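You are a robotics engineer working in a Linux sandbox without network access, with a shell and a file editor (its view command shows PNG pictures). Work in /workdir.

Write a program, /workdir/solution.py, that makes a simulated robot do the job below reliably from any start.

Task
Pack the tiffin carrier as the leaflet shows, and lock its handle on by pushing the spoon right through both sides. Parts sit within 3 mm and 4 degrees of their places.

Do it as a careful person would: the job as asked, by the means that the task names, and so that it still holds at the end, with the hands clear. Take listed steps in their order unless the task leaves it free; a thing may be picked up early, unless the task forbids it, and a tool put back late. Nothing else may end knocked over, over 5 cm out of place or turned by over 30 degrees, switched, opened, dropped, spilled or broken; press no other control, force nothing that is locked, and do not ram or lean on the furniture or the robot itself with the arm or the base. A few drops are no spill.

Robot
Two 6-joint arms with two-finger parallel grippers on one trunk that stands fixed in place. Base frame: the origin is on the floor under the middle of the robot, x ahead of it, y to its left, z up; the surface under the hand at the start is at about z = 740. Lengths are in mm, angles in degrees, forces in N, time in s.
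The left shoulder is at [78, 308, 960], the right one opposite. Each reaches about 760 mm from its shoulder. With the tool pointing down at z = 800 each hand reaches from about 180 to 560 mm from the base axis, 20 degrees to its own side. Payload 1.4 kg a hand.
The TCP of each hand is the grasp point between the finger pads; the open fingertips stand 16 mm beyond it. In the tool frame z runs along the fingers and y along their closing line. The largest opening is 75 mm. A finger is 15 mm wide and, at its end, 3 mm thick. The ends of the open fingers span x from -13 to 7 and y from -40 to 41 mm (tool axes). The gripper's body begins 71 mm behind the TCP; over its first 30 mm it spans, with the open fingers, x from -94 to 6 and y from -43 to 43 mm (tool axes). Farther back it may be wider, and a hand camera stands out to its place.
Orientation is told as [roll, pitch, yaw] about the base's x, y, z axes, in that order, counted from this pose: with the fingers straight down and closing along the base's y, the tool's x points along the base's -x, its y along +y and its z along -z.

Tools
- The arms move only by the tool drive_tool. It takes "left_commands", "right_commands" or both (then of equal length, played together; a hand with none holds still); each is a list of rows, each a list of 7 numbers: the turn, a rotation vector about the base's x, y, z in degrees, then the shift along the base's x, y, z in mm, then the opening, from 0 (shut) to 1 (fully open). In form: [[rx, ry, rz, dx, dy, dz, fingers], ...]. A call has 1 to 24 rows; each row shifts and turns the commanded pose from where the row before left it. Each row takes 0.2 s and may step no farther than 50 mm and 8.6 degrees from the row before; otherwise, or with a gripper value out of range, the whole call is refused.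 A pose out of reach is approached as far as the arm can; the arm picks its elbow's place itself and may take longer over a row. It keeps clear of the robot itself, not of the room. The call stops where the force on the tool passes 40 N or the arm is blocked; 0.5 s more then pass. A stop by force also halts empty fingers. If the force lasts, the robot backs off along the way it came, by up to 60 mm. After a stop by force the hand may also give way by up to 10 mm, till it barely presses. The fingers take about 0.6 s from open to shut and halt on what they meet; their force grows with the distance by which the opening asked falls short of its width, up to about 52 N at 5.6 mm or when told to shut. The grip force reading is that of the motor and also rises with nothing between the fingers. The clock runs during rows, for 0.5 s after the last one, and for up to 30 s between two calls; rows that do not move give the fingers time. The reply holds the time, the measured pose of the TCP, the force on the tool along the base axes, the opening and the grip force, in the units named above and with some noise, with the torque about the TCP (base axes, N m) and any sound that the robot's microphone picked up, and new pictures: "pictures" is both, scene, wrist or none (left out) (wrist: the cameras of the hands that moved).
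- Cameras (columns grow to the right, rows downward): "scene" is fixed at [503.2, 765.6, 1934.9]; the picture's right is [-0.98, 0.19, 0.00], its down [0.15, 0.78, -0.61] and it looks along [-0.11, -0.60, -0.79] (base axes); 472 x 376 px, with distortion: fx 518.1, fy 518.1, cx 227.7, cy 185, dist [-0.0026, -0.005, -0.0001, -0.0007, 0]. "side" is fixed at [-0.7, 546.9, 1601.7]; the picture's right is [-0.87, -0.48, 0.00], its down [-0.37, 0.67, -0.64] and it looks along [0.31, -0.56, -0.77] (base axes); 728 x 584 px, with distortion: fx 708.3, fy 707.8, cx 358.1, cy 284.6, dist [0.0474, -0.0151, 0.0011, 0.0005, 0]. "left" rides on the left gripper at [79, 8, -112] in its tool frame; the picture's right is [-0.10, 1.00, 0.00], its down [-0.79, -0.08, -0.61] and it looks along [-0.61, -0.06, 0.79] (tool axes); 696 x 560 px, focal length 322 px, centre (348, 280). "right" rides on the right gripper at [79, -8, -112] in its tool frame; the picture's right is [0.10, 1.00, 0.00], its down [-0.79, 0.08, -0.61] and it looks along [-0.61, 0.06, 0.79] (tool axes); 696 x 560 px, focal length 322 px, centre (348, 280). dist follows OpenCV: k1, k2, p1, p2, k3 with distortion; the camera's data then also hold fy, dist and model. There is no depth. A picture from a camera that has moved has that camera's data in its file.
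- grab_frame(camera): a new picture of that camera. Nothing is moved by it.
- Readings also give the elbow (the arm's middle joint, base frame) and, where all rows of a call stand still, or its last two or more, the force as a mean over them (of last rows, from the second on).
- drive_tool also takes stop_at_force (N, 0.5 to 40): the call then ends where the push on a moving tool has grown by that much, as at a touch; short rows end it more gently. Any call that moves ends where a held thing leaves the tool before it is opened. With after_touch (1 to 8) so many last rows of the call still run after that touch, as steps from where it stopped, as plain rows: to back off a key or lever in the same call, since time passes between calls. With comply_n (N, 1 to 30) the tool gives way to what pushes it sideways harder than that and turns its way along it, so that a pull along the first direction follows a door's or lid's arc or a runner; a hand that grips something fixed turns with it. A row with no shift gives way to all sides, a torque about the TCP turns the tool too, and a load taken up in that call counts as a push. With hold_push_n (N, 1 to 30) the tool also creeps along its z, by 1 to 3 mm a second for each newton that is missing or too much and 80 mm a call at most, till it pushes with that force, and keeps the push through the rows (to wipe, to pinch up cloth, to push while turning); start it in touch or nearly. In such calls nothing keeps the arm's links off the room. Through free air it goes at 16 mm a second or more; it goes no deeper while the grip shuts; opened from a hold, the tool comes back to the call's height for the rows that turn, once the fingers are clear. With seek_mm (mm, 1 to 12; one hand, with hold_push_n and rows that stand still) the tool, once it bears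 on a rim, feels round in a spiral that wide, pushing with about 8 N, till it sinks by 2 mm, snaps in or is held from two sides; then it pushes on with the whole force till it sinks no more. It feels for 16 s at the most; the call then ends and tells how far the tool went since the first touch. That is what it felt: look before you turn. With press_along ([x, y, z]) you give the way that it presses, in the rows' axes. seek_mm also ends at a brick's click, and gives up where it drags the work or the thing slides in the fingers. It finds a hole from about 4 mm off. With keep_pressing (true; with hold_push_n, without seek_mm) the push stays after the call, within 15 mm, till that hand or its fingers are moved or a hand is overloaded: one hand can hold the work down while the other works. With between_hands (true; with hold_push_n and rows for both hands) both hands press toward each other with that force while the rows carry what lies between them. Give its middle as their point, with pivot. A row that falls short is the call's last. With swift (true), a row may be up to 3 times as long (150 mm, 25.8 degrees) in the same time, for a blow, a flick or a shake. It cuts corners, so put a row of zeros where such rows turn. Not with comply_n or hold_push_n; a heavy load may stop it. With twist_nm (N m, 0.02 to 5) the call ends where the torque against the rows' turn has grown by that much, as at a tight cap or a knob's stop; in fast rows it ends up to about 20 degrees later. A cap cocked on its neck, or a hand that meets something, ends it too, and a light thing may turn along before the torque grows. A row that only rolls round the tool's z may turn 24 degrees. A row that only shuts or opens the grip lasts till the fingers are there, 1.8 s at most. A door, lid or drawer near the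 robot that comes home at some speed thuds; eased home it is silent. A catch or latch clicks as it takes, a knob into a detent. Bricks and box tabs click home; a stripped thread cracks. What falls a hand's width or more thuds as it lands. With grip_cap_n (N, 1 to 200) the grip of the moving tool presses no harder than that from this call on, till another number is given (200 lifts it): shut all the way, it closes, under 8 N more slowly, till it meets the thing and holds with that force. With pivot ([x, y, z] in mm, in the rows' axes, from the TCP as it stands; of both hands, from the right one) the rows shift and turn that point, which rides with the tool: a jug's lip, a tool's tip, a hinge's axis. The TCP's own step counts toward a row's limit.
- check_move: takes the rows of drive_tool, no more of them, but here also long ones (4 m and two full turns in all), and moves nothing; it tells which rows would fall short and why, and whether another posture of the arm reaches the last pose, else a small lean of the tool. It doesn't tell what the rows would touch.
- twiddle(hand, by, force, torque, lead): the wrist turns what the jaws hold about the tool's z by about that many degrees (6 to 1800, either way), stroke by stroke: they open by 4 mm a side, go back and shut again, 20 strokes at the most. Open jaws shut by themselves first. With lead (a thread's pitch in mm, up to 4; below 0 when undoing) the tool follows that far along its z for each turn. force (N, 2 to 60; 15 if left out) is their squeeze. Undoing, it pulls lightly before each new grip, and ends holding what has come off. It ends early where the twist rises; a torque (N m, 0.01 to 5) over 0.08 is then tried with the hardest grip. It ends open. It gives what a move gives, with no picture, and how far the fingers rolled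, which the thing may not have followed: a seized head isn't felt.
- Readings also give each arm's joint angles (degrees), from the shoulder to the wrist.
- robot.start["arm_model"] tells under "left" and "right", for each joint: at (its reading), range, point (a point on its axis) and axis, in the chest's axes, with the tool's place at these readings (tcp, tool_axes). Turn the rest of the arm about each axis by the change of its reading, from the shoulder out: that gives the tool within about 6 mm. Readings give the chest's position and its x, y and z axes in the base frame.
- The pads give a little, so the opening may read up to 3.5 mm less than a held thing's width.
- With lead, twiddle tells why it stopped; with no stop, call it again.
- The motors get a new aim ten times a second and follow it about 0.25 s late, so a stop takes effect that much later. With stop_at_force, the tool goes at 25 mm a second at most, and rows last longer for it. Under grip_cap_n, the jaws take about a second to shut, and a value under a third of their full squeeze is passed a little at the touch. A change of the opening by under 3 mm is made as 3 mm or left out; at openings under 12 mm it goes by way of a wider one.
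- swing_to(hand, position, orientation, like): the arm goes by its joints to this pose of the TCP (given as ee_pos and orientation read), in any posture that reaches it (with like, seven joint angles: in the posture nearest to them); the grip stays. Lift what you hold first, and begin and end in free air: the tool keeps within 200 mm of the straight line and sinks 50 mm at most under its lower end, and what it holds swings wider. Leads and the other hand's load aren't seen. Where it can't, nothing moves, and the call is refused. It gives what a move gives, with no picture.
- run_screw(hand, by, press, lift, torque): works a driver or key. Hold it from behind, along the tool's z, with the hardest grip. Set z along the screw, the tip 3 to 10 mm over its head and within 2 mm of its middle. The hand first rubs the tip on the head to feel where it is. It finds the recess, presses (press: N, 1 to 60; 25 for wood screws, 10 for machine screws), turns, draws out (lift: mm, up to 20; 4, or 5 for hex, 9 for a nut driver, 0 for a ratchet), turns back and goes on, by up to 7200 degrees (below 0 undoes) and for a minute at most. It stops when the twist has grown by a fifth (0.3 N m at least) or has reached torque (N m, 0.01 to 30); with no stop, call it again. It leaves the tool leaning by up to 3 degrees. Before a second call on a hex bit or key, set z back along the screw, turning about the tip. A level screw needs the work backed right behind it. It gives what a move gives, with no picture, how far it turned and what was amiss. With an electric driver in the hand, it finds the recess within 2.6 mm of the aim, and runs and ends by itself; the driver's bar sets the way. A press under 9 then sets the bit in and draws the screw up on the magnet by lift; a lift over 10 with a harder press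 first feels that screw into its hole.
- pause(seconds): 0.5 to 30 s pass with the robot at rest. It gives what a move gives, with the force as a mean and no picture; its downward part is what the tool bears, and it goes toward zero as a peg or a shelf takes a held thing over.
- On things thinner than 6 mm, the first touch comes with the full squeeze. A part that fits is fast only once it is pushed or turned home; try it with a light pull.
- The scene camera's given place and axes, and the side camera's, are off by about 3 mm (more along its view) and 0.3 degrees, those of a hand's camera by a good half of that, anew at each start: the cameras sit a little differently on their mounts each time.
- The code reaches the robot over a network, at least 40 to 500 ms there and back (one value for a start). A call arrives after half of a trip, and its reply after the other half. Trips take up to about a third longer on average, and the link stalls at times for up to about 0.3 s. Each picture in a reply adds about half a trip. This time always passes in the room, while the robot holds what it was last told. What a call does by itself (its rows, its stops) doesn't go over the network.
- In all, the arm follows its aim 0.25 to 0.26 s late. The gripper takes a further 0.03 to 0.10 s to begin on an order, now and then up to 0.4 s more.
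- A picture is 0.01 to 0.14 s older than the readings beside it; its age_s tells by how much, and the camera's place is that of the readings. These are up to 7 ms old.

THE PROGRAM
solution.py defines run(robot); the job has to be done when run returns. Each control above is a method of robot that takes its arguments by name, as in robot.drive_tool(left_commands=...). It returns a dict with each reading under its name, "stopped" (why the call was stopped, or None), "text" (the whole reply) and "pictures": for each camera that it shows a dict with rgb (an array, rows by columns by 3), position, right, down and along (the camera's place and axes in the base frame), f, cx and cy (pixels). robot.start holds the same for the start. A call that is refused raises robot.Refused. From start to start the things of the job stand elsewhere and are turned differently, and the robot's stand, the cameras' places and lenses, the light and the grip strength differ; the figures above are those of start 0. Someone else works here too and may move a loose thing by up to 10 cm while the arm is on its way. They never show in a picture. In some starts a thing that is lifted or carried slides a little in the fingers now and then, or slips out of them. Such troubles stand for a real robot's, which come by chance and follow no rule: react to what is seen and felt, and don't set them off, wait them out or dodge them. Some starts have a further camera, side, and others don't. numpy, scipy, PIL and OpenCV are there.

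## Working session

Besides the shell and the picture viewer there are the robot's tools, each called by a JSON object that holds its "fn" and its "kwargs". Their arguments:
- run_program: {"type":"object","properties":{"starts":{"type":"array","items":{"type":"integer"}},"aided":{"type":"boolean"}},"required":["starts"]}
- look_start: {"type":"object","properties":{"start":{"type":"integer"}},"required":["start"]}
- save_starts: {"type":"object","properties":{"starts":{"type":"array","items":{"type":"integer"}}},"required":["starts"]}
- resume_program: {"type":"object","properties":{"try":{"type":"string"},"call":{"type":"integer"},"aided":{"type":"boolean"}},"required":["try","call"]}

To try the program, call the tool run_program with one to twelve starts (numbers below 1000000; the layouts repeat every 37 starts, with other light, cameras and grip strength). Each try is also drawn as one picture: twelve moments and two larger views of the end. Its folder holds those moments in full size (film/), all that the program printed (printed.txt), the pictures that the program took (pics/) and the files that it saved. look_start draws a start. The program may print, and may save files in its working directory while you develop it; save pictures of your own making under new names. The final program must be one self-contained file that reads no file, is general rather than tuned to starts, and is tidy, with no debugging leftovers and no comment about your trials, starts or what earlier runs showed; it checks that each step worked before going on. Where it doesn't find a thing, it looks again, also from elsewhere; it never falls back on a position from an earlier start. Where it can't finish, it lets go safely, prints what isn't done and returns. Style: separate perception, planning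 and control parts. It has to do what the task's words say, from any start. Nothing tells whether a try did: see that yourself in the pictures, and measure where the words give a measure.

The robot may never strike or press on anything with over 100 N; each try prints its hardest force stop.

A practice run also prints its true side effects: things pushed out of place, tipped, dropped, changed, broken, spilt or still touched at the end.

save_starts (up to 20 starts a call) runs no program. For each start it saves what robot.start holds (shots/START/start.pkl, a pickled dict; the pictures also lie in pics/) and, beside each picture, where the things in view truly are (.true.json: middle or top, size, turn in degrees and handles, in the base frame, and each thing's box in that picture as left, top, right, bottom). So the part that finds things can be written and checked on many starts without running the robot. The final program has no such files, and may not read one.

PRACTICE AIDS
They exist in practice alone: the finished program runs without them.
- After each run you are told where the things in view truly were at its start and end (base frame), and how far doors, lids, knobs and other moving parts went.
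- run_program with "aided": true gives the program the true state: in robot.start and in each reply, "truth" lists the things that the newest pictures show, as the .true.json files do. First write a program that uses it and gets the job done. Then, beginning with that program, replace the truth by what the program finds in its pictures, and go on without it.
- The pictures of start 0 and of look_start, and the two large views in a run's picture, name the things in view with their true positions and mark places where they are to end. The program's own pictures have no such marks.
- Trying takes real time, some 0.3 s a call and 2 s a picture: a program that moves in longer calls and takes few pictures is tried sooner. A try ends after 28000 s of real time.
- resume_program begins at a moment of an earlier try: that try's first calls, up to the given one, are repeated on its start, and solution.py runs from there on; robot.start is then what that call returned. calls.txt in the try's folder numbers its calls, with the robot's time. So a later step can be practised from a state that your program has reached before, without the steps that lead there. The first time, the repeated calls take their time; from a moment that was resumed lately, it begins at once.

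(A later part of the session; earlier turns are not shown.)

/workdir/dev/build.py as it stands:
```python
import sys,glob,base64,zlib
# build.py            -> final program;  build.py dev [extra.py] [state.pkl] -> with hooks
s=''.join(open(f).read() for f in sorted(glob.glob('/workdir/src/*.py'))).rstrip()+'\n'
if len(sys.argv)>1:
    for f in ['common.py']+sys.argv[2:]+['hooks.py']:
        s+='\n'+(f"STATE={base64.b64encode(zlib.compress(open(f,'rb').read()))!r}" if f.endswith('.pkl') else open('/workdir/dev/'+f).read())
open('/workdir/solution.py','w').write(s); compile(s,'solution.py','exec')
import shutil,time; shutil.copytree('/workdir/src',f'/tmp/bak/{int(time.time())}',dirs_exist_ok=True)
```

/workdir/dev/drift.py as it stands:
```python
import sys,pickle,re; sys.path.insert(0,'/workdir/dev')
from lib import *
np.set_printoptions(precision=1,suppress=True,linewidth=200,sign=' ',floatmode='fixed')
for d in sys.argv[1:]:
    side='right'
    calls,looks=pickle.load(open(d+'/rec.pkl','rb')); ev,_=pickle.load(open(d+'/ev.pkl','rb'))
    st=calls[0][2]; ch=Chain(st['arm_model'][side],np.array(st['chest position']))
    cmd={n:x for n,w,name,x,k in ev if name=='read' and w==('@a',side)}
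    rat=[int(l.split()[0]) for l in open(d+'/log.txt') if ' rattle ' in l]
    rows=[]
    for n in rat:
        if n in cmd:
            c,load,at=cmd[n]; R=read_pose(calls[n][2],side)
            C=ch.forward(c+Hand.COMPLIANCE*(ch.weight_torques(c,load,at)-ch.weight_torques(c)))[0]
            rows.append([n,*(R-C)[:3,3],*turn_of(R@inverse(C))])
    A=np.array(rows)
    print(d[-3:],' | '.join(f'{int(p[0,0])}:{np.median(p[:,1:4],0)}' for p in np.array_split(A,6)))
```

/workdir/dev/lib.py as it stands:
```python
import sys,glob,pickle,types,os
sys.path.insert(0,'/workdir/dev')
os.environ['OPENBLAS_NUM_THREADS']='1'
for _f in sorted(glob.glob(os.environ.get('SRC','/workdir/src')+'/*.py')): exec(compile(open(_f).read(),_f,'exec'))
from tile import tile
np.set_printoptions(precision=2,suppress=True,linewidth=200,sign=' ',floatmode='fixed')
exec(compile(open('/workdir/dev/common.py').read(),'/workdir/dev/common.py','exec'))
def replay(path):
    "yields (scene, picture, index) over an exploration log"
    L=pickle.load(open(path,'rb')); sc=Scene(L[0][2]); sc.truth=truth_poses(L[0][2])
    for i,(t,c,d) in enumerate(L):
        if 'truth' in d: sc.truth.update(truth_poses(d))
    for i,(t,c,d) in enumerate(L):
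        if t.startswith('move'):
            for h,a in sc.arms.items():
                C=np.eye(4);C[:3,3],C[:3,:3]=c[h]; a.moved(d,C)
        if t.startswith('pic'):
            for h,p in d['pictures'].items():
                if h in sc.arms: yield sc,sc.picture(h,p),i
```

{"fn": "run_program", "kwargs": {"starts": [221,222,223,224,225,226,227,228,229,230,231,213]}}

```text
start 221: the program ran to its end; ended at 820 s after 385 calls; force stops 0; side effects: none; picture: runs/046_start221/film.png
truly, at the start (base frame, mm): tiffin frame middle [453.0, -67.0, 846.0], turned 6.0 degrees; rice tin middle [389.0, 252.0, 762.0], turned 56.0 degrees; spinach tin middle [296.0, -69.0, 762.0], turned 125.0 degrees; bean tin middle [494.0, 95.0, 762.0], turned 2.0 degrees; empty tin middle [402.0, -250.0, 762.0], turned -68.0 degrees; curd cup middle [271.0, -224.0, 753.0], turned -133.0 degrees; pickle cup middle [280.0, -308.0, 753.0], turned 54.0 degrees; tiffin lid middle [293.0, 100.0, 753.0], turned -85.0 degrees; tiffin handle middle [662.0, 221.0, 774.0], turned -156.0 degrees; locking spoon middle [552.0, -176.0, 760.0], turned -92.0 degrees; spoon rest middle [553.0, -164.0, 750.0], turned -92.0 degrees
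truly, at the end (base frame, mm): tiffin frame middle [455.0, -66.0, 846.0], turned 6.0 degrees; rice tin middle [455.0, -67.0, 770.0], turned 82.0 degrees; spinach tin middle [456.0, -67.0, 809.0], turned -11.0 degrees; bean tin middle [455.0, -66.0, 848.0], turned 3.0 degrees; empty tin middle [455.0, -67.0, 887.0], turned -88.0 degrees; curd cup middle [479.0, -64.0, 885.0], turned 164.0 degrees; pickle cup middle [431.0, -69.0, 885.0], turned 140.0 degrees; tiffin lid middle [455.0, -67.0, 917.0], turned -124.0 degrees; tiffin handle middle [456.0, -66.0, 954.0], turned -174.0 degrees; locking spoon middle [439.0, -68.0, 931.0], turned -174.0 degrees; spoon rest middle [553.0, -164.0, 750.0], turned -92.0 degrees
The carrier is packed and its handle is locked on.

start 222: the program ran to its end; ended at 1005 s after 474 calls; force stops 0; side effects: none; picture: runs/046_start222/film.png
truly, at the start (base frame, mm): tiffin frame middle [461.0, -24.0, 846.0], turned -72.0 degrees; rice tin middle [339.0, 236.0, 762.0], turned 9.0 degrees; spinach tin middle [288.0, -172.0, 762.0], turned -125.0 degrees; bean tin middle [493.0, 150.0, 762.0], turned -170.0 degrees; empty tin middle [447.0, -229.0, 762.0], turned -160.0 degrees; curd cup middle [474.0, -352.0, 753.0], turned -3.0 degrees; pickle cup middle [400.0, -355.0, 753.0], turned 122.0 degrees; tiffin lid middle [307.0, 43.0, 753.0], turned 166.0 degrees; tiffin handle middle [521.0, 250.0, 774.0], turned 178.0 degrees; locking spoon middle [570.0, -127.0, 760.0], turned -90.0 degrees; spoon rest middle [570.0, -115.0, 750.0], turned -90.0 degrees
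truly, at the end (base frame, mm): tiffin frame middle [413.0, -51.0, 846.0], turned -125.0 degrees; rice tin middle [414.0, -50.0, 770.0], turned -140.0 degrees; spinach tin middle [414.0, -51.0, 809.0], turned -134.0 degrees; bean tin middle [414.0, -51.0, 848.0], turned 147.0 degrees; empty tin middle [414.0, -52.0, 887.0], turned -120.0 degrees; curd cup middle [426.0, -33.0, 885.0], turned 132.0 degrees; pickle cup middle [400.0, -72.0, 885.0], turned 137.0 degrees; tiffin lid middle [413.0, -52.0, 917.0], turned 146.0 degrees; tiffin handle middle [413.0, -51.0, 954.0], turned -125.0 degrees; locking spoon middle [404.0, -65.0, 931.0], turned -125.0 degrees; spoon rest middle [570.0, -115.0, 750.0], turned -90.0 degrees
The carrier is packed and its handle is locked on.

start 223: the program ran to its end; ended at 1041 s after 466 calls; force stops 0; side effects: none; picture: runs/046_start223/film.png
truly, at the start (base frame, mm): tiffin frame middle [448.0, -23.0, 846.0], turned -83.0 degrees; rice tin middle [329.0, 270.0, 762.0], turned 15.0 degrees; spinach tin middle [304.0, -93.0, 762.0], turned -104.0 degrees; bean tin middle [477.0, 145.0, 762.0], turned 9.0 degrees; empty tin middle [345.0, -234.0, 762.0], turned -87.0 degrees; curd cup middle [287.0, -335.0, 753.0], turned -58.0 degrees; pickle cup middle [444.0, -374.0, 753.0], turned 57.0 degrees; tiffin lid middle [302.0, 107.0, 753.0], turned -105.0 degrees; tiffin handle middle [568.0, 269.0, 774.0], turned 172.0 degrees; locking spoon middle [517.0, -200.0, 760.0], turned -119.0 degrees; spoon rest middle [523.0, -189.0, 750.0], turned -119.0 degrees
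truly, at the end (base frame, mm): tiffin frame middle [438.0, -83.0, 846.0], turned -132.0 degrees; rice tin middle [438.0, -82.0, 770.0], turned -41.0 degrees; spinach tin middle [439.0, -82.0, 809.0], turned -115.0 degrees; bean tin middle [438.0, -82.0, 848.0], turned -38.0 degrees; empty tin middle [437.0, -82.0, 887.0], turned -94.0 degrees; curd cup middle [453.0, -65.0, 885.0], turned 66.0 degrees; pickle cup middle [421.0, -102.0, 885.0], turned -25.0 degrees; tiffin lid middle [438.0, -82.0, 917.0], turned -137.0 degrees; tiffin handle middle [438.0, -82.0, 954.0], turned -133.0 degrees; locking spoon middle [426.0, -95.0, 931.0], turned -133.0 degrees; spoon rest middle [523.0, -189.0, 750.0], turned -119.0 degrees
The carrier is packed and its handle is locked on.

start 224: the program ran to its end; ended at 997 s after 469 calls; force stops 0; side effects: none; picture: runs/046_start224/film.png
truly, at the start (base frame, mm): tiffin frame middle [467.0, -58.0, 846.0], turned -92.0 degrees; rice tin middle [337.0, 154.0, 762.0], turned 116.0 degrees; spinach tin middle [316.0, -274.0, 762.0], turned -73.0 degrees; bean tin middle [514.0, 109.0, 762.0], turned 34.0 degrees; empty tin middle [461.0, -263.0, 762.0], turned -86.0 degrees; curd cup middle [568.0, -331.0, 753.0], turned -63.0 degrees; pickle cup middle [473.0, -405.0, 753.0], turned -38.0 degrees; tiffin lid middle [316.0, -19.0, 753.0], turned -92.0 degrees; tiffin handle middle [533.0, 218.0, 774.0], turned -179.0 degrees; locking spoon middle [563.0, -182.0, 760.0], turned -89.0 degrees; spoon rest middle [562.0, -170.0, 750.0], turned -89.0 degrees; tiffin leaflet middle [715.0, -143.0, 873.0], turned -91.0 degrees
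truly, at the end (base frame, mm): tiffin frame middle [440.0, -71.0, 846.0], turned -124.0 degrees; rice tin middle [440.0, -71.0, 770.0], turned 72.0 degrees; spinach tin middle [441.0, -70.0, 809.0], turned 43.0 degrees; bean tin middle [442.0, -70.0, 848.0], turned 14.0 degrees; empty tin middle [441.0, -71.0, 887.0], turned -44.0 degrees; curd cup middle [453.0, -52.0, 885.0], turned -7.0 degrees; pickle cup middle [426.0, -92.0, 885.0], turned 9.0 degrees; tiffin lid middle [441.0, -71.0, 917.0], turned -125.0 degrees; tiffin handle middle [441.0, -70.0, 954.0], turned -124.0 degrees; locking spoon middle [431.0, -85.0, 931.0], turned -125.0 degrees; spoon rest middle [562.0, -170.0, 750.0], turned -89.0 degrees
The carrier is packed and its handle is locked on.

start 225: the program ran to its end; ended at 855 s after 409 calls; force stops 0; side effects: none; picture: runs/046_start225/film.png
truly, at the start (base frame, mm): tiffin frame middle [403.0, -142.0, 846.0], turned -95.0 degrees; rice tin middle [295.0, 145.0, 762.0], turned -6.0 degrees; spinach tin middle [247.0, -231.0, 762.0], turned -94.0 degrees; bean tin middle [490.0, 27.0, 762.0], turned -65.0 degrees; empty tin middle [486.0, -413.0, 762.0], turned 144.0 degrees; curd cup middle [236.0, -398.0, 753.0], turned -87.0 degrees; pickle cup middle [291.0, -109.0, 753.0], turned 81.0 degrees; tiffin lid middle [275.0, 4.0, 753.0], turned -88.0 degrees; tiffin handle middle [640.0, 170.0, 774.0], turned 25.0 degrees; locking spoon middle [530.0, -217.0, 760.0], turned -100.0 degrees; spoon rest middle [532.0, -205.0, 750.0], turned -100.0 degrees; tiffin leaflet middle [680.0, -155.0, 873.0], turned -91.0 degrees
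truly, at the end (base frame, mm): tiffin frame middle [420.0, -141.0, 846.0], turned -131.0 degrees; rice tin middle [420.0, -141.0, 770.0], turned 10.0 degrees; spinach tin middle [421.0, -141.0, 809.0], turned -117.0 degrees; bean tin middle [420.0, -141.0, 848.0], turned -122.0 degrees; empty tin middle [420.0, -141.0, 887.0], turned 180.0 degrees; curd cup middle [436.0, -123.0, 885.0], turned 51.0 degrees; pickle cup middle [404.0, -159.0, 885.0], turned 19.0 degrees; tiffin lid middle [421.0, -140.0, 917.0], turned -131.0 degrees; tiffin handle middle [420.0, -140.0, 954.0], turned 49.0 degrees; locking spoon middle [409.0, -154.0, 931.0], turned -131.0 degrees; spoon rest middle [532.0, -205.0, 750.0], turned -100.0 degrees
The carrier is packed and its handle is locked on.

start 226: the program ran to its end; ended at 1074 s after 455 calls; force stops 0; side effects: none; picture: runs/046_start226/film.png
truly, at the start (base frame, mm): tiffin frame middle [399.0, -22.0, 846.0], turned -89.0 degrees; rice tin middle [264.0, 231.0, 762.0], turned -70.0 degrees; spinach tin middle [260.0, -108.0, 762.0], turned -85.0 degrees; bean tin middle [505.0, 113.0, 762.0], turned -97.0 degrees; empty tin middle [425.0, -167.0, 762.0], turned -88.0 degrees; curd cup middle [219.0, -277.0, 753.0], turned -73.0 degrees; pickle cup middle [304.0, -203.0, 753.0], turned 91.0 degrees; tiffin lid middle [260.0, 84.0, 753.0], turned -78.0 degrees; tiffin handle middle [448.0, 239.0, 774.0], turned 30.0 degrees; locking spoon middle [544.0, -165.0, 760.0], turned -88.0 degrees; spoon rest middle [544.0, -153.0, 750.0], turned -88.0 degrees; tiffin leaflet middle [679.0, -41.0, 873.0], turned -91.0 degrees
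truly, at the end (base frame, mm): tiffin frame middle [399.0, -21.0, 846.0], turned -89.0 degrees; rice tin middle [400.0, -21.0, 770.0], turned -72.0 degrees; spinach tin middle [400.0, -21.0, 809.0], turned 6.0 degrees; bean tin middle [400.0, -21.0, 848.0], turned -90.0 degrees; empty tin middle [400.0, -21.0, 887.0], turned 24.0 degrees; curd cup middle [398.0, 5.0, 885.0], turned -92.0 degrees; pickle cup middle [399.0, -45.0, 885.0], turned 79.0 degrees; tiffin lid middle [400.0, -21.0, 917.0], turned -172.0 degrees; tiffin handle middle [400.0, -20.0, 954.0], turned -89.0 degrees; locking spoon middle [401.0, -38.0, 931.0], turned -89.0 degrees; spoon rest middle [544.0, -153.0, 750.0], turned -88.0 degrees
The carrier is packed and its handle is locked on.

start 227: the program ran to its end; ended at 894 s after 433 calls; force stops 0; side effects: none; picture: runs/046_start227/film.png
truly, at the start (base frame, mm): tiffin frame middle [526.0, 7.0, 846.0], turned -90.0 degrees; rice tin middle [391.0, 207.0, 762.0], turned 43.0 degrees; spinach tin middle [325.0, -139.0, 762.0], turned 176.0 degrees; bean tin middle [542.0, 154.0, 762.0], turned -88.0 degrees; empty tin middle [492.0, -156.0, 762.0], turned 129.0 degrees; curd cup middle [561.0, -333.0, 753.0], turned 152.0 degrees; pickle cup middle [365.0, -278.0, 753.0], turned -45.0 degrees; tiffin lid middle [383.0, 16.0, 753.0], turned -93.0 degrees; tiffin handle middle [568.0, 265.0, 774.0], turned -158.0 degrees; locking spoon middle [629.0, -136.0, 760.0], turned -95.0 degrees; spoon rest middle [630.0, -124.0, 750.0], turned -95.0 degrees
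truly, at the end (base frame, mm): tiffin frame middle [435.0, -41.0, 846.0], turned -123.0 degrees; rice tin middle [436.0, -41.0, 770.0], turned -56.0 degrees; spinach tin middle [436.0, -41.0, 809.0], turned 166.0 degrees; bean tin middle [436.0, -40.0, 848.0], turned -122.0 degrees; empty tin middle [436.0, -40.0, 887.0], turned 174.0 degrees; curd cup middle [449.0, -21.0, 885.0], turned -152.0 degrees; pickle cup middle [423.0, -61.0, 885.0], turned 12.0 degrees; tiffin lid middle [436.0, -40.0, 917.0], turned -83.0 degrees; tiffin handle middle [436.0, -40.0, 954.0], turned -123.0 degrees; locking spoon middle [426.0, -55.0, 931.0], turned -123.0 degrees
The carrier is packed and its handle is locked on.

start 228: the program ran to its end; ended at 1087 s after 441 calls; force stops 0; side effects: none; picture: runs/046_start228/film.png
truly, at the start (base frame, mm): tiffin frame middle [462.0, -30.0, 846.0], turned -80.0 degrees; rice tin middle [321.0, 219.0, 762.0], turned -81.0 degrees; spinach tin middle [314.0, -201.0, 762.0], turned 6.0 degrees; bean tin middle [543.0, 168.0, 762.0], turned -4.0 degrees; empty tin middle [446.0, -171.0, 762.0], turned -95.0 degrees; curd cup middle [394.0, -382.0, 753.0], turned -55.0 degrees; pickle cup middle [472.0, -295.0, 753.0], turned -31.0 degrees; tiffin lid middle [311.0, 30.0, 753.0], turned 2.0 degrees; tiffin handle middle [429.0, 247.0, 774.0], turned -93.0 degrees; locking spoon middle [572.0, -119.0, 760.0], turned -86.0 degrees; spoon rest middle [571.0, -106.0, 750.0], turned -86.0 degrees; tiffin leaflet middle [720.0, -51.0, 873.0], turned -92.0 degrees
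truly, at the end (base frame, mm): tiffin frame middle [419.0, -44.0, 846.0], turned -124.0 degrees; rice tin middle [419.0, -44.0, 770.0], turned 105.0 degrees; spinach tin middle [419.0, -44.0, 809.0], turned 3.0 degrees; bean tin middle [419.0, -44.0, 848.0], turned -48.0 degrees; empty tin middle [420.0, -44.0, 887.0], turned -49.0 degrees; pickle cup middle [405.0, -64.0, 885.0], turned 26.0 degrees; tiffin lid middle [419.0, -44.0, 917.0], turned -17.0 degrees; tiffin handle middle [419.0, -44.0, 954.0], turned -124.0 degrees; locking spoon middle [409.0, -59.0, 931.0], turned -124.0 degrees; spoon rest middle [571.0, -106.0, 750.0], turned -86.0 degrees
The carrier is packed and its handle is locked on.

start 229: the program ran to its end; ended at 841 s after 407 calls; force stops 0; side effects: none; picture: runs/046_start229/film.png
truly, at the start (base frame, mm): tiffin frame middle [385.0, -87.0, 846.0], turned -96.0 degrees; rice tin middle [316.0, 75.0, 762.0], turned 178.0 degrees; spinach tin middle [263.0, -282.0, 762.0], turned 165.0 degrees; bean tin middle [458.0, 53.0, 762.0], turned -5.0 degrees; empty tin middle [399.0, -232.0, 762.0], turned 93.0 degrees; curd cup middle [273.0, -397.0, 753.0], turned -171.0 degrees; pickle cup middle [443.0, -454.0, 753.0], turned -52.0 degrees; tiffin lid middle [230.0, -134.0, 753.0], turned 88.0 degrees; tiffin handle middle [565.0, 163.0, 774.0], turned -12.0 degrees; locking spoon middle [507.0, -187.0, 760.0], turned -101.0 degrees; spoon rest middle [510.0, -175.0, 750.0], turned -101.0 degrees; tiffin leaflet middle [663.0, -182.0, 873.0], turned -88.0 degrees
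truly, at the end (base frame, mm): tiffin frame middle [440.0, -69.0, 846.0], turned -96.0 degrees; rice tin middle [440.0, -69.0, 770.0], turned 151.0 degrees; spinach tin middle [440.0, -68.0, 809.0], turned -18.0 degrees; bean tin middle [440.0, -69.0, 848.0], turned 29.0 degrees; empty tin middle [441.0, -69.0, 887.0], turned 112.0 degrees; curd cup middle [444.0, -47.0, 885.0], turned 4.0 degrees; tiffin lid middle [441.0, -69.0, 917.0], turned -2.0 degrees; tiffin handle middle [441.0, -68.0, 954.0], turned -96.0 degrees; locking spoon middle [440.0, -85.0, 931.0], turned -96.0 degrees; spoon rest middle [510.0, -175.0, 750.0], turned -101.0 degrees; tiffin leaflet middle [663.0, -182.0, 873.0], turned -88.0 degrees
The carrier is packed and its handle is locked on.

start 230: the program ran to its end; ended at 917 s after 431 calls; force stops 0; side effects: none; picture: runs/046_start230/film.png
truly, at the start (base frame, mm): tiffin frame middle [462.0, -107.0, 846.0], turned -82.0 degrees; rice tin middle [338.0, 81.0, 762.0], turned -27.0 degrees; spinach tin middle [303.0, -326.0, 762.0], turned 82.0 degrees; bean tin middle [533.0, 37.0, 762.0], turned 100.0 degrees; empty tin middle [470.0, -263.0, 762.0], turned -14.0 degrees; curd cup middle [334.0, -436.0, 753.0], turned 87.0 degrees; pickle cup middle [583.0, -456.0, 753.0], turned -33.0 degrees; tiffin lid middle [320.0, -62.0, 753.0], turned -179.0 degrees; tiffin handle middle [507.0, 167.0, 774.0], turned 43.0 degrees; locking spoon middle [584.0, -189.0, 760.0], turned -91.0 degrees; spoon rest middle [584.0, -176.0, 750.0], turned -91.0 degrees
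truly, at the end (base frame, mm): tiffin frame middle [425.0, -138.0, 846.0], turned -133.0 degrees; rice tin middle [425.0, -137.0, 770.0], turned 11.0 degrees; spinach tin middle [426.0, -137.0, 809.0], turned 180.0 degrees; bean tin middle [426.0, -137.0, 848.0], turned 82.0 degrees; empty tin middle [426.0, -137.0, 887.0], turned 36.0 degrees; pickle cup middle [409.0, -156.0, 885.0], turned 15.0 degrees; tiffin lid middle [425.0, -137.0, 917.0], turned 149.0 degrees; tiffin handle middle [426.0, -137.0, 954.0], turned 47.0 degrees; locking spoon middle [413.0, -151.0, 931.0], turned -133.0 degrees; spoon rest middle [584.0, -176.0, 750.0], turned -91.0 degrees
The carrier is packed and its handle is locked on.

start 231: the program ran to its end; ended at 931 s after 406 calls; force stops 0; side effects: none; picture: runs/046_start231/film.png
truly, at the start (base frame, mm): tiffin frame middle [417.0, -12.0, 846.0], turned -98.0 degrees; rice tin middle [277.0, 235.0, 762.0], turned 106.0 degrees; spinach tin middle [326.0, -185.0, 762.0], turned 73.0 degrees; bean tin middle [426.0, 138.0, 762.0], turned -95.0 degrees; empty tin middle [471.0, -302.0, 762.0], turned -83.0 degrees; curd cup middle [267.0, -304.0, 753.0], turned 91.0 degrees; pickle cup middle [279.0, -74.0, 753.0], turned -108.0 degrees; tiffin lid middle [264.0, 85.0, 753.0], turned -95.0 degrees; tiffin handle middle [560.0, 246.0, 774.0], turned -144.0 degrees; locking spoon middle [535.0, -121.0, 760.0], turned -90.0 degrees; spoon rest middle [535.0, -108.0, 750.0], turned -90.0 degrees; tiffin leaflet middle [681.0, -56.0, 873.0], turned -92.0 degrees
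truly, at the end (base frame, mm): tiffin frame middle [415.0, -12.0, 846.0], turned -96.0 degrees; rice tin middle [415.0, -12.0, 770.0], turned 68.0 degrees; spinach tin middle [415.0, -12.0, 809.0], turned 106.0 degrees; bean tin middle [415.0, -12.0, 848.0], turned -107.0 degrees; empty tin middle [415.0, -11.0, 887.0], turned -15.0 degrees; curd cup middle [417.0, 12.0, 885.0], turned -107.0 degrees; pickle cup middle [412.0, -35.0, 885.0], turned -124.0 degrees; tiffin lid middle [415.0, -11.0, 917.0], turned -127.0 degrees; tiffin handle middle [415.0, -13.0, 954.0], turned 84.0 degrees; locking spoon middle [414.0, -30.0, 931.0], turned -97.0 degrees; spoon rest middle [535.0, -108.0, 750.0], turned -90.0 degrees
The carrier is packed and its handle is locked on.

start 213: the program ran to its end; ended at 1072 s after 444 calls; force stops 0; side effects: none; picture: runs/046_start213/film.png
truly, at the start (base frame, mm): tiffin frame middle [518.0, -86.0, 846.0], turned -97.0 degrees; rice tin middle [366.0, 195.0, 762.0], turned -4.0 degrees; spinach tin middle [345.0, -252.0, 762.0], turned -124.0 degrees; bean tin middle [547.0, 89.0, 762.0], turned 26.0 degrees; empty tin middle [520.0, -256.0, 762.0], turned -87.0 degrees; curd cup middle [387.0, -400.0, 753.0], turned 131.0 degrees; pickle cup middle [511.0, -376.0, 753.0], turned -16.0 degrees; tiffin lid middle [355.0, -75.0, 753.0], turned -127.0 degrees; tiffin handle middle [522.0, 230.0, 774.0], turned 149.0 degrees; locking spoon middle [623.0, -124.0, 760.0], turned -92.0 degrees; spoon rest middle [623.0, -112.0, 750.0], turned -92.0 degrees
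truly, at the end (base frame, mm): tiffin frame middle [425.0, -128.0, 846.0], turned -133.0 degrees; rice tin middle [425.0, -128.0, 770.0], turned -48.0 degrees; spinach tin middle [425.0, -127.0, 809.0], turned -155.0 degrees; bean tin middle [425.0, -127.0, 848.0], turned -12.0 degrees; empty tin middle [426.0, -128.0, 887.0], turned -38.0 degrees; curd cup middle [442.0, -111.0, 885.0], turned -100.0 degrees; pickle cup middle [409.0, -145.0, 885.0], turned 32.0 degrees; tiffin lid middle [426.0, -129.0, 917.0], turned -130.0 degrees; tiffin handle middle [426.0, -128.0, 954.0], turned -133.0 degrees; locking spoon middle [414.0, -141.0, 931.0], turned -134.0 degrees
The carrier is packed and its handle is locked on.
```

```bash
cd /workdir; dev/ov 46; python3 dev/drift.py runs/046_start2*; cat dev/fin.py | head -20; grep -h SITS runs/046_start2*/log.txt | grep -E "curd|pickle" | cut -c1-90; dev/lq 46:226 0 999 "curd" | tail -c 900
```

```text
213: 
221: 
222: 274 !curd;
223: 
224: 207 !pick;444 !spoo;
225: 153 SLIP;
226:  27 SLIP; 52 SLIP;168 empty tin ?;
227: 
228: 389 !spoo;415 !spoo;
229: 
230:  18 frame ?;
231: 
213 21:[-0.8 -0.2 -1.0] | 106:[-1.3 -0.7 -1.3] | 176:[-1.1  0.4 -1.6] | 249:[-0.4 -0.0 -1.0] | 345:[-0.6  0.2 -0.6] | 398:[-0.4  0.0 -0.7]
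221 66:[-0.7 -0.5 -1.7] | 150:[-0.5 -0.3 -1.1] | 184:[ 0.1 -0.0 -0.2] | 218:[-0.4 -0.5 -0.9] | 332:[-0.6 -0.5 -1.1] | 355:[-0.3 -0.1 -1.2]
222 21:[-0.7 -0.5 -1.3] | 181:[-1.0 -0.2 -0.9] | 250:[-0.3  0.1 -0.2] | 291:[-0.3 -0.1 -0.9] | 385:[-0.5 -0.3 -0.6] | 438:[-0.9 -0.7 -1.5]
223 55:[-0.8 -0.5 -3.4] | 110:[-0.6 -0.4 -3.2] | 210:[-0.5  0.1 -2.8] | 270:[-0.2 -0.0 -2.4] | 360:[-0.3  0.1 -2.7] | 422:[-0.5 -0.1 -3.3]
224 21:[ 0.2 -0.0 -1.0] | 116:[ 0.0 -0.3 -0.5] | 188:[-0.5 -0.2 -0.9] | 253:[ 0.2  0.1 -0.5] | 351:[-0.2 -0.1 -0.6] | 410:[-0.3 -0.3 -1.1]
225 21:[-0.7 -0.3 -1.3] | 85:[-1.0 -0.8 -1.2] | 135:[-0.9 -0.1 -1.0] | 223:[-0.5  0.1 -0.4] | 321:[-0.6  0.1 -0.7] | 370:[-0.4 -0.2 -1.1]
226 43:[-0.5 -0.8 -1.5] | 103:[ 0.6  0.1 -0.7] | 199:[-0.3 -0.1 -0.6] | 306:[ 0.3  0.1 -0.4] | 391:[-1.0 -0.0 -1.2] | 417:[-0.1 -0.5 -1.1]
227 101:[ 0.4 -0.1 -1.2] | 191:[ 0.4 -0.3 -0.9] | 247:[ 0.7  0.5 -0.9] | 323:[ 1.0  0.5  0.4] | 371:[ 0.1 -0.7 -0.9] | 395:[-0.1 -0.4 -1.1]
228 81:[-0.6 -0.3 -1.4] | 171:[-0.5 -0.1 -1.0] | 228:[-0.0 -0.0  0.0] | 272:[-0.6  0.4 -0.4] | 335:[-0.6 -0.0 -1.0] | 375:[-0.7 -0.1 -1.3]
229 21:[ 0.1 -0.1 -0.5] | 89:[-0.5 -0.0 -0.8] | 138:[-0.3  0.2 -1.3] | 174:[-0.1 -0.1 -0.8] | 236:[-0.3  0.3 -0.6] | 368:[-0.1 -0.6 -0.9]
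230 31:[-0.8 -0.6 -1.3] | 108:[-0.4 -0.6 -1.4] | 181:[-0.5 -0.1 -1.2] | 257:[ 0.2  0.0 -0.8] | 332:[ 0.2  0.2 -0.9] | 383:[-0.5 -0.1 -1.2]
231 21:[ 0.5  0.5  0.5] | 50:[-0.2  0.3 -0.8] | 142:[-0.4  0.1 -0.8] | 239:[ 0.6  0.2 -1.1] | 336:[-0.7  0.0 -1.5] | 367:[-0.7  0.1 -1.6]
"fin.py RUN: true final offsets from the places, and the retries"
from lib import *
import re
G={'rice tin':(0,0,30),'spinach tin':(0,0,69),'bean tin':(0,0,108),'empty tin':(0,0,147),'pickle cup':(24,0,145),'curd cup':(-24,0,145),'lid':(0,0,177),'handle':(0,0,214),'spoon':(17,0,191)}
for r in sorted(glob.glob(f'/workdir/runs/{int(sys.argv[1]):03d}_*')):
    calls,_=pickle.load(open(r+'/rec.pkl','rb')); raw={}; rel={}
    for k,kw,d in calls:
        now={NAMES.get(t['name'],t['name']):t for t in d.get('truth',[])}; raw.update(now); f=raw.get('frame')
        for n in now:
            if n in G and f: rel[n]=(apply(yawed(-f['yaw']),np.array(raw[n]['centre'])-f['centre']+[0,0,106])-G[n],raw[n]['tilt'])
    L=open(r+'/log.txt').read().split('\n'); ev=[]
    for l in L:
        w=l.split()
        if 'PRINT Trying' in l: ev.append(w[0]+':'+re.sub(r'the |is |\.','',l.split('again: ')[1]).replace('not where it was','?').replace(' arm stopped short','-stop')[:24])
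        if 'left the tool' in l: ev.append(w[0]+':SLIP')
        if 'SITS False' in l: ev.append(w[0]+':!'+l.split('] ')[1][:4])
    print(r[-11:].split('start')[1],' '.join(f"{n[:2]}{np.linalg.norm(rel[n][0]):.1f}"+(f"/{rel[n][1]}" if rel[n][1] else '') for n in G if n in rel),'|',', '.join(ev))
230 SITS True [-0.2 -0.7  0.3] pickle est [ 23.8  -0.7 132.3] tilt 0.0
256 SITS True [-0.7  1.0  0.3] curd c est [-24.7   1.0 132.3] tilt 0.0
193 SITS True [-0.7  0.1  0.1] pickle est [  23.3    0.1  132.1] tilt 0.0
226 SITS True [-0.8 -0.8  0.1] curd c est [-24.8  -0.8 132.1] tilt 0.0
240 SITS True [-0.4  0.4  0.3] pickle est [  23.6    0.4  132.3] tilt 0.0
274 SITS False [-1.7  0.9  0.4] curd c est [-25.7   0.9 132.3] tilt 0.0
298 SITS True [ 0.1 -0.2  0.3] curd c est [-23.9  -0.2 132.3] tilt 0.0
259 SITS True [ 1.2 -0.0 -0.0] pickle est [ 25.2  -0.0 132.0] tilt 0.0
297 SITS True [-0.8 -0.8  0.0] curd c est [-24.8  -0.8 132.0] tilt 0.0
207 SITS False [ 2.0 -0.2  0.2] pickle est [ 25.9  -0.1 132.2] tilt 0.0
234 SITS True [ 1.1 -0.6  0.2] pickle est [ 25.0  -0.6 132.2] tilt 0.0
267 SITS True [-0.2 -0.0  0.2] curd c est [-24.2  -0.0 132.2] tilt 0.0
213 SITS True [-0.1  0.0 -0.0] pickle est [  23.9    0.0  132.0] tilt 0.0
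242 SITS True [-1.0  0.3  0.1] curd c est [-25.0   0.3 132.0] tilt 0.0
248 SITS True [ 0.7  0.1  0.3] pickle est [  24.7    0.1  132.2] tilt 0.0
297 SITS True [-1.2 -0.7  0.2] curd c est [-25.2  -0.7 132.2] tilt 0.0
225 SITS True [-0.2 -0.1  0.2] pickle est [ 23.8  -0.1 132.2] tilt 0.0
258 SITS True [ 0.0  0.3  0.2] curd c est [-24.0   0.3 132.2] tilt 0.0
205 SITS True [-0.5 -1.2  0.2] pickle est [ 23.5  -1.2 132.2] tilt 0.0
244 SITS True [ 0.3 -0.4  0.2] curd c est [-23.7  -0.4 132.2] tilt 0.0
183 SITS True [ 0.7 -0.2  0.1] pickle est [ 24.7  -0.2 132.1] tilt 0.0
214 SITS True [ 1.4  0.6  0.1] curd c est [-22.6   0.6 132.1] tilt 0.0
241 SITS True [ 1.0  0.4  0.2] pickle est [  25.0    0.4  132.2] tilt 0.0
278 SITS True [-0.8 -0.4  0.2] curd c est [-24.8  -0.4 132.2] tilt 0.0
201 SITS True [-0.8 -0.0  0.0] pickle est [ 23.2  -0.0 132.0] tilt 0.0
233 SITS True [-1.3  0.3  0.1] curd c est [-25.3   0.3 132.1] tilt 0.0
15 t12 way [0 0 40]
263 look r curd 59 fram 67 spoo 87 e [158.8 -84.9 40.4] t0.1
266 look r curd 62 fram 67 spoo 50 e [158.3 -88.3 8.7] t0.9
268 look r curd 62 spoo 55 e [157.8 -86.1 0.5] t0.1
271 look r curd 85 fram 67 spoo 86
271 PLAN curd cup right 33 direct yaw 180 t36 way [0 0 50]
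274 look r curd 70 fram 45 lid 50 spoo 48  e [158.2 -86.7 0.2] t0
276 look r curd 58 fram 48 lid 51 spoo 63  e [158.1 -86.7 0.1] t0
278 look r curd 67 lid 53 spoo 56  e [158.2 -86.7 0.2] t0
283 look r curd 66 lid 78 spoo 68  e [158.9 -86.3 25.9] t0.5
283 PLAN curd cup right 24 direct yaw 180 t36 way [0 0 50]
285 look r curd 59 fram 72 empt 71 lid 70 hand 54  e [-25.8 0.2 181.3] t1.1 e [-24.2 -0.4 141.6] t0.2 e [-24.7 -0.2 133.6] t0.5
297 look r fram 54 empt 82 pick 83 curd 61 lid 80 spoo 78  e [-24.6 -0.5 133.3] t2.3
297 SITS True [-1.2 -0.7 0.2] curd c est [-25.2 -0.7 132.2] t0
297 DONE curd cup t 696.6 
```

```bash
cd /workdir; grep -h SITS runs/046_start2*/log.txt | grep -E "spoon" | cut -c1-90; dev/lq 46:228 376 441 | cut -c1-260 | tail -32
```

```text
442 SITS True [-0.3 -1.4  0.3] spoon est [ 16.7  -1.4 187.3] tilt 0.0
383 SITS True [-0.9  0.5  0.1] spoon est [  16.1    0.5  187.2] tilt 0.0
472 SITS True [-1.0  0.1  0.3] spoon est [  16.0    0.1  187.3] tilt 0.0
464 SITS True [ 1.1 -0.3  0.1] spoon est [ 18.1  -0.3 187.1] tilt 0.0
444 SITS False [-1.2  1.5  0.3] spoon est [  15.8    1.5  187.3] tilt 0.0
467 SITS True [ 0.7  0.5  0.2] spoon est [  17.7    0.5  187.2] tilt 0.0
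407 SITS True [-1.4  0.5  0.3] spoon est [  15.6    0.5  187.3] tilt 0.0
453 SITS True [-0.5  1.2  0.3] spoon est [  16.5    1.2  187.3] tilt 0.0
431 SITS True [-0.1 -0.8  0.1] spoon est [ 16.9  -0.8 187.1] tilt 0.0
389 SITS False [ 2.2 -0.6  0.3] spoon est [ 19.2  -0.6 187.3] tilt 0.0
415 SITS False [-2.6  0.4  0.4] spoon est [  14.4    0.4  187.4] tilt 0.0
439 SITS True [ 0.2  0.3  0.3] spoon est [  17.2    0.3  187.3] tilt 0.0
405 SITS True [-0.9  1.1  0.3] spoon est [  16.1    1.1  187.3] tilt 0.0
429 SITS True [-0.1  0.1  0.3] spoon est [  16.9    0.1  187.3] tilt 0.0
404 SITS True [ 0.7  0.5  0.2] spoon est [  17.7    0.5  187.2] tilt 0.0
380 look r fram 66 hand 70 spoo 76  e [22.8 -0 189] t0.4 381 R [-0.3 -0.1 -0.6]
382 look l fram 66 lid 73 hand 72 spoo 64  e [17.7 -0.4 187.1] t0.1
383 look r fram 67 hand 72 spoo 80  e [17.7 -0.8 187.3] t0.2 384 fingers r 45 -> 45 0.1 385 slide r[1 0.6 1.8]
386 look r fram 69 lid 75 hand 70 spoo 76  387 fingers r 75 -> 74.9 0.2 388 travel r[1.4 -0.3 1.5]
389 look r lid 72 hand 63 spoo 73  e [18.9 -0.5 187.2] t0.5
389 SITS False [2.2 -0.6 0.3] spoon est [19.2 -0.6 187.3] t0
389 PLAN spoon right 20 direct yaw 0 t32 way [150 0 0] 390 travel l[-0.9 -0.9 0.6] 391 travel r[1 1.4 0.7] 392 fingers r 45 -> 45 0.1 393 travel r[0.2 0.2 0.4]
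394 look r fram 67 lid 75 hand 70 spoo 74  e [18.9 -0.7 187.4] t0 395 slide r[0.5 -2.7 -0.5]
396 look r fram 64 hand 74 spoo 73  e [18.9 -0.6 187.4] t0 397 R [0 -0 -0] 398 R [0.1 -0.2 0.4]
399 look r fram 66 hand 73 spoo 73  e [18.9 -0.6 187.3] t0 400 R [0.6 -1.5 -0.7] 401 R [-0.7 1 -0.7] 402 R [-0.9 0.4 -0.1] 403 fingers r 0 -> 29.4 55.9
403 PLAN spoon right 14 direct yaw 0 t32 way [150 0 0] 404 travel l[-2.8 0.1 -4.7]
405 look l fram 66 lid 73 hand 71 spoo 70  e [19 -1.9 187.9] t0.5
406 look r fram 64 hand 72 spoo 64  e [18.9 -2.5 187.8] t0.6 407 R [0.1 1.8 -0]
408 look l fram 67 lid 74 hand 72 spoo 70  e [16.1 -1.6 188.4] t0.6
409 look r fram 66 hand 78 spoo 68  e [16.6 -1.4 188.5] t0.8 410 fingers r 45 -> 45.5 0 411 slide r[1 0.8 1.8]
412 look r fram 63 lid 74 hand 69 spoo 78  413 fingers r 75 -> 74.9 0.1 414 travel r[0.3 -0.5 1.8]
415 look r lid 67 hand 68 spoo 76  e [15.5 -1 189.3] t1.3
415 SITS False [-2.6 0.4 0.4] spoon est [14.4 0.4 187.4] t0
415 PLAN spoon right 21 direct yaw 0 t32 way [150 0 0] 416 travel l[-0 -1 -0.9] 417 travel r[0.5 1.7 2.8] 418 fingers r 45 -> 45 0.1 419 travel r[-2.5 -0 -1]
420 look r fram 67 lid 72 hand 73 spoo 59  e [14.7 0.5 187.3] t0 421 slide r[0.5 -2.5 -0.1]
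422 look r fram 69 hand 73 spoo 66  e [14.8 0.6 187.2] t0 423 R [0.8 -0.5 -0]
424 look r fram 67 hand 72 spoo 80  e [14.8 0.7 187.1] t0 425 R [1.1 -0.1 0.1] 426 R [-0.2 -0 0.1] 427 fingers r 0 -> 29.4 56.8
427 PLAN spoon right 14 direct yaw 0 t32 way [150 0 0] 428 travel l[0.1 1.8 -2.5]
429 look l fram 67 lid 75 hand 72 spoo 69  e [15.1 0.2 187.2] t0.4
430 look r fram 64 hand 72 spoo 68  e [15.3 0.7 187.1] t0.6 431 R [-0 -0.2 -0.5]
432 look l fram 70 lid 79 hand 71 spoo 67  e [17.9 0.2 187] t0.1
433 look r fram 64 hand 75 spoo 70  e [17.8 0.5 187] t0.1 434 fingers r 45 -> 45.2 0.2 435 slide r[-0.5 0.8 0.9]
436 look r fram 68 lid 73 hand 73 spoo 80  437 fingers r 75 -> 74.9 0 438 travel r[0.4 -1.1 0]
439 look r lid 69 hand 69 spoo 69  e [17.5 0.7 186.4] t2.1
439 SITS True [0.2 0.3 0.3] spoon est [17.2 0.3 187.3] t0
439 DONE spoon t 1078.2
439 PRINT The carrier is packed and its handle is locked on. 440 travel l[0.3 -0.3 -0.1] 441 travel r[-0.1 0.4 0.1] 441 END sim 1086.5 real 1511 
```

```bash
cd /workdir && python3 dev/build.py && cp solution.py dev/final_run47.py && rm -rf dev/src_run47 && cp -r src dev/src_run47 && grep -cE "pickle\.|log\.txt|truth|open\(" solution.py; awk 'length>100' solution.py | wc -l; wc -l solution.py; python3 -m pyflakes solution.py 2>&1 | head; grep -nE "^\s*#" solution.py | grep -v "=====" | cut -c1-130; grep -n "print(" solution.py
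```

```text
0
0
2326 solution.py
python3.13: No module named pyflakes
25:# Geometry
201:        # Restate the model in the square posture: upper arm up, forearm ahead, tool down.
207:        # In the arm's plane, a link is the complex number: height + i * reach.
266:# The shapes of the parts and of the gripper
324:# A way to rest on the table: the pose, the patches that then show, and the range of turns.
416:# A finger's cross-sections in the tool's axes: z, least x, greatest x, thickness.
452:# Perception: the estimate of where the arms and the things are
605:        # How far the pictures' readings lie from the moves': shifts in tool and in base axes.
689:# Perception: finding things in the hand cameras' pictures
693:# Bounds on log(red / green), log(blue / green) and log(green), counted from the table's colour.
704:# How far a thing may shift in the fingers unnoticed, as a twist of the tool.
706:# Under these merits, a held thing is also sought sunk by so many mm or swung by so many degrees.
820:    # The strength at which an edge is half trusted, from dull to crisp surroundings.
840:        # Glints shift the edges, so an outline tells little of its distance and tilt.
875:        # A round outline tells nothing of how the thing is turned about its axis.
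879:        # Neighbouring samples share their errors, so many count for little more than a few.
931:        # Of the frame's two like ends, the one towards the right shoulder counts as +x.
1254:# Planning
1259:# The margin round the hand may sink this far into the table, so that the fingertips can brush it.
1494:            # The parts nest with some play, which is used to keep them near the frame's axis.
1732:# Control: one hand
1775:                    # Shifts count in tenths of a mm; rounding the places keeps their sum exact.
1904:# Control: picking a thing up and putting it in its place
1945:    # The point of the thing that is lined up, and how much its misses along each axis count.
2077:    # The offsets at which the tip comes to each side, and how high it goes to clear the slots.
2116:# Control: the job
2316:        print(f"Trying again: {trouble}.")
2323:        print("The carrier is packed and its handle is locked on.")
2325:        print(f"Stopped: {trouble}. Not done: {', '.join(job.to_do)}.")
```

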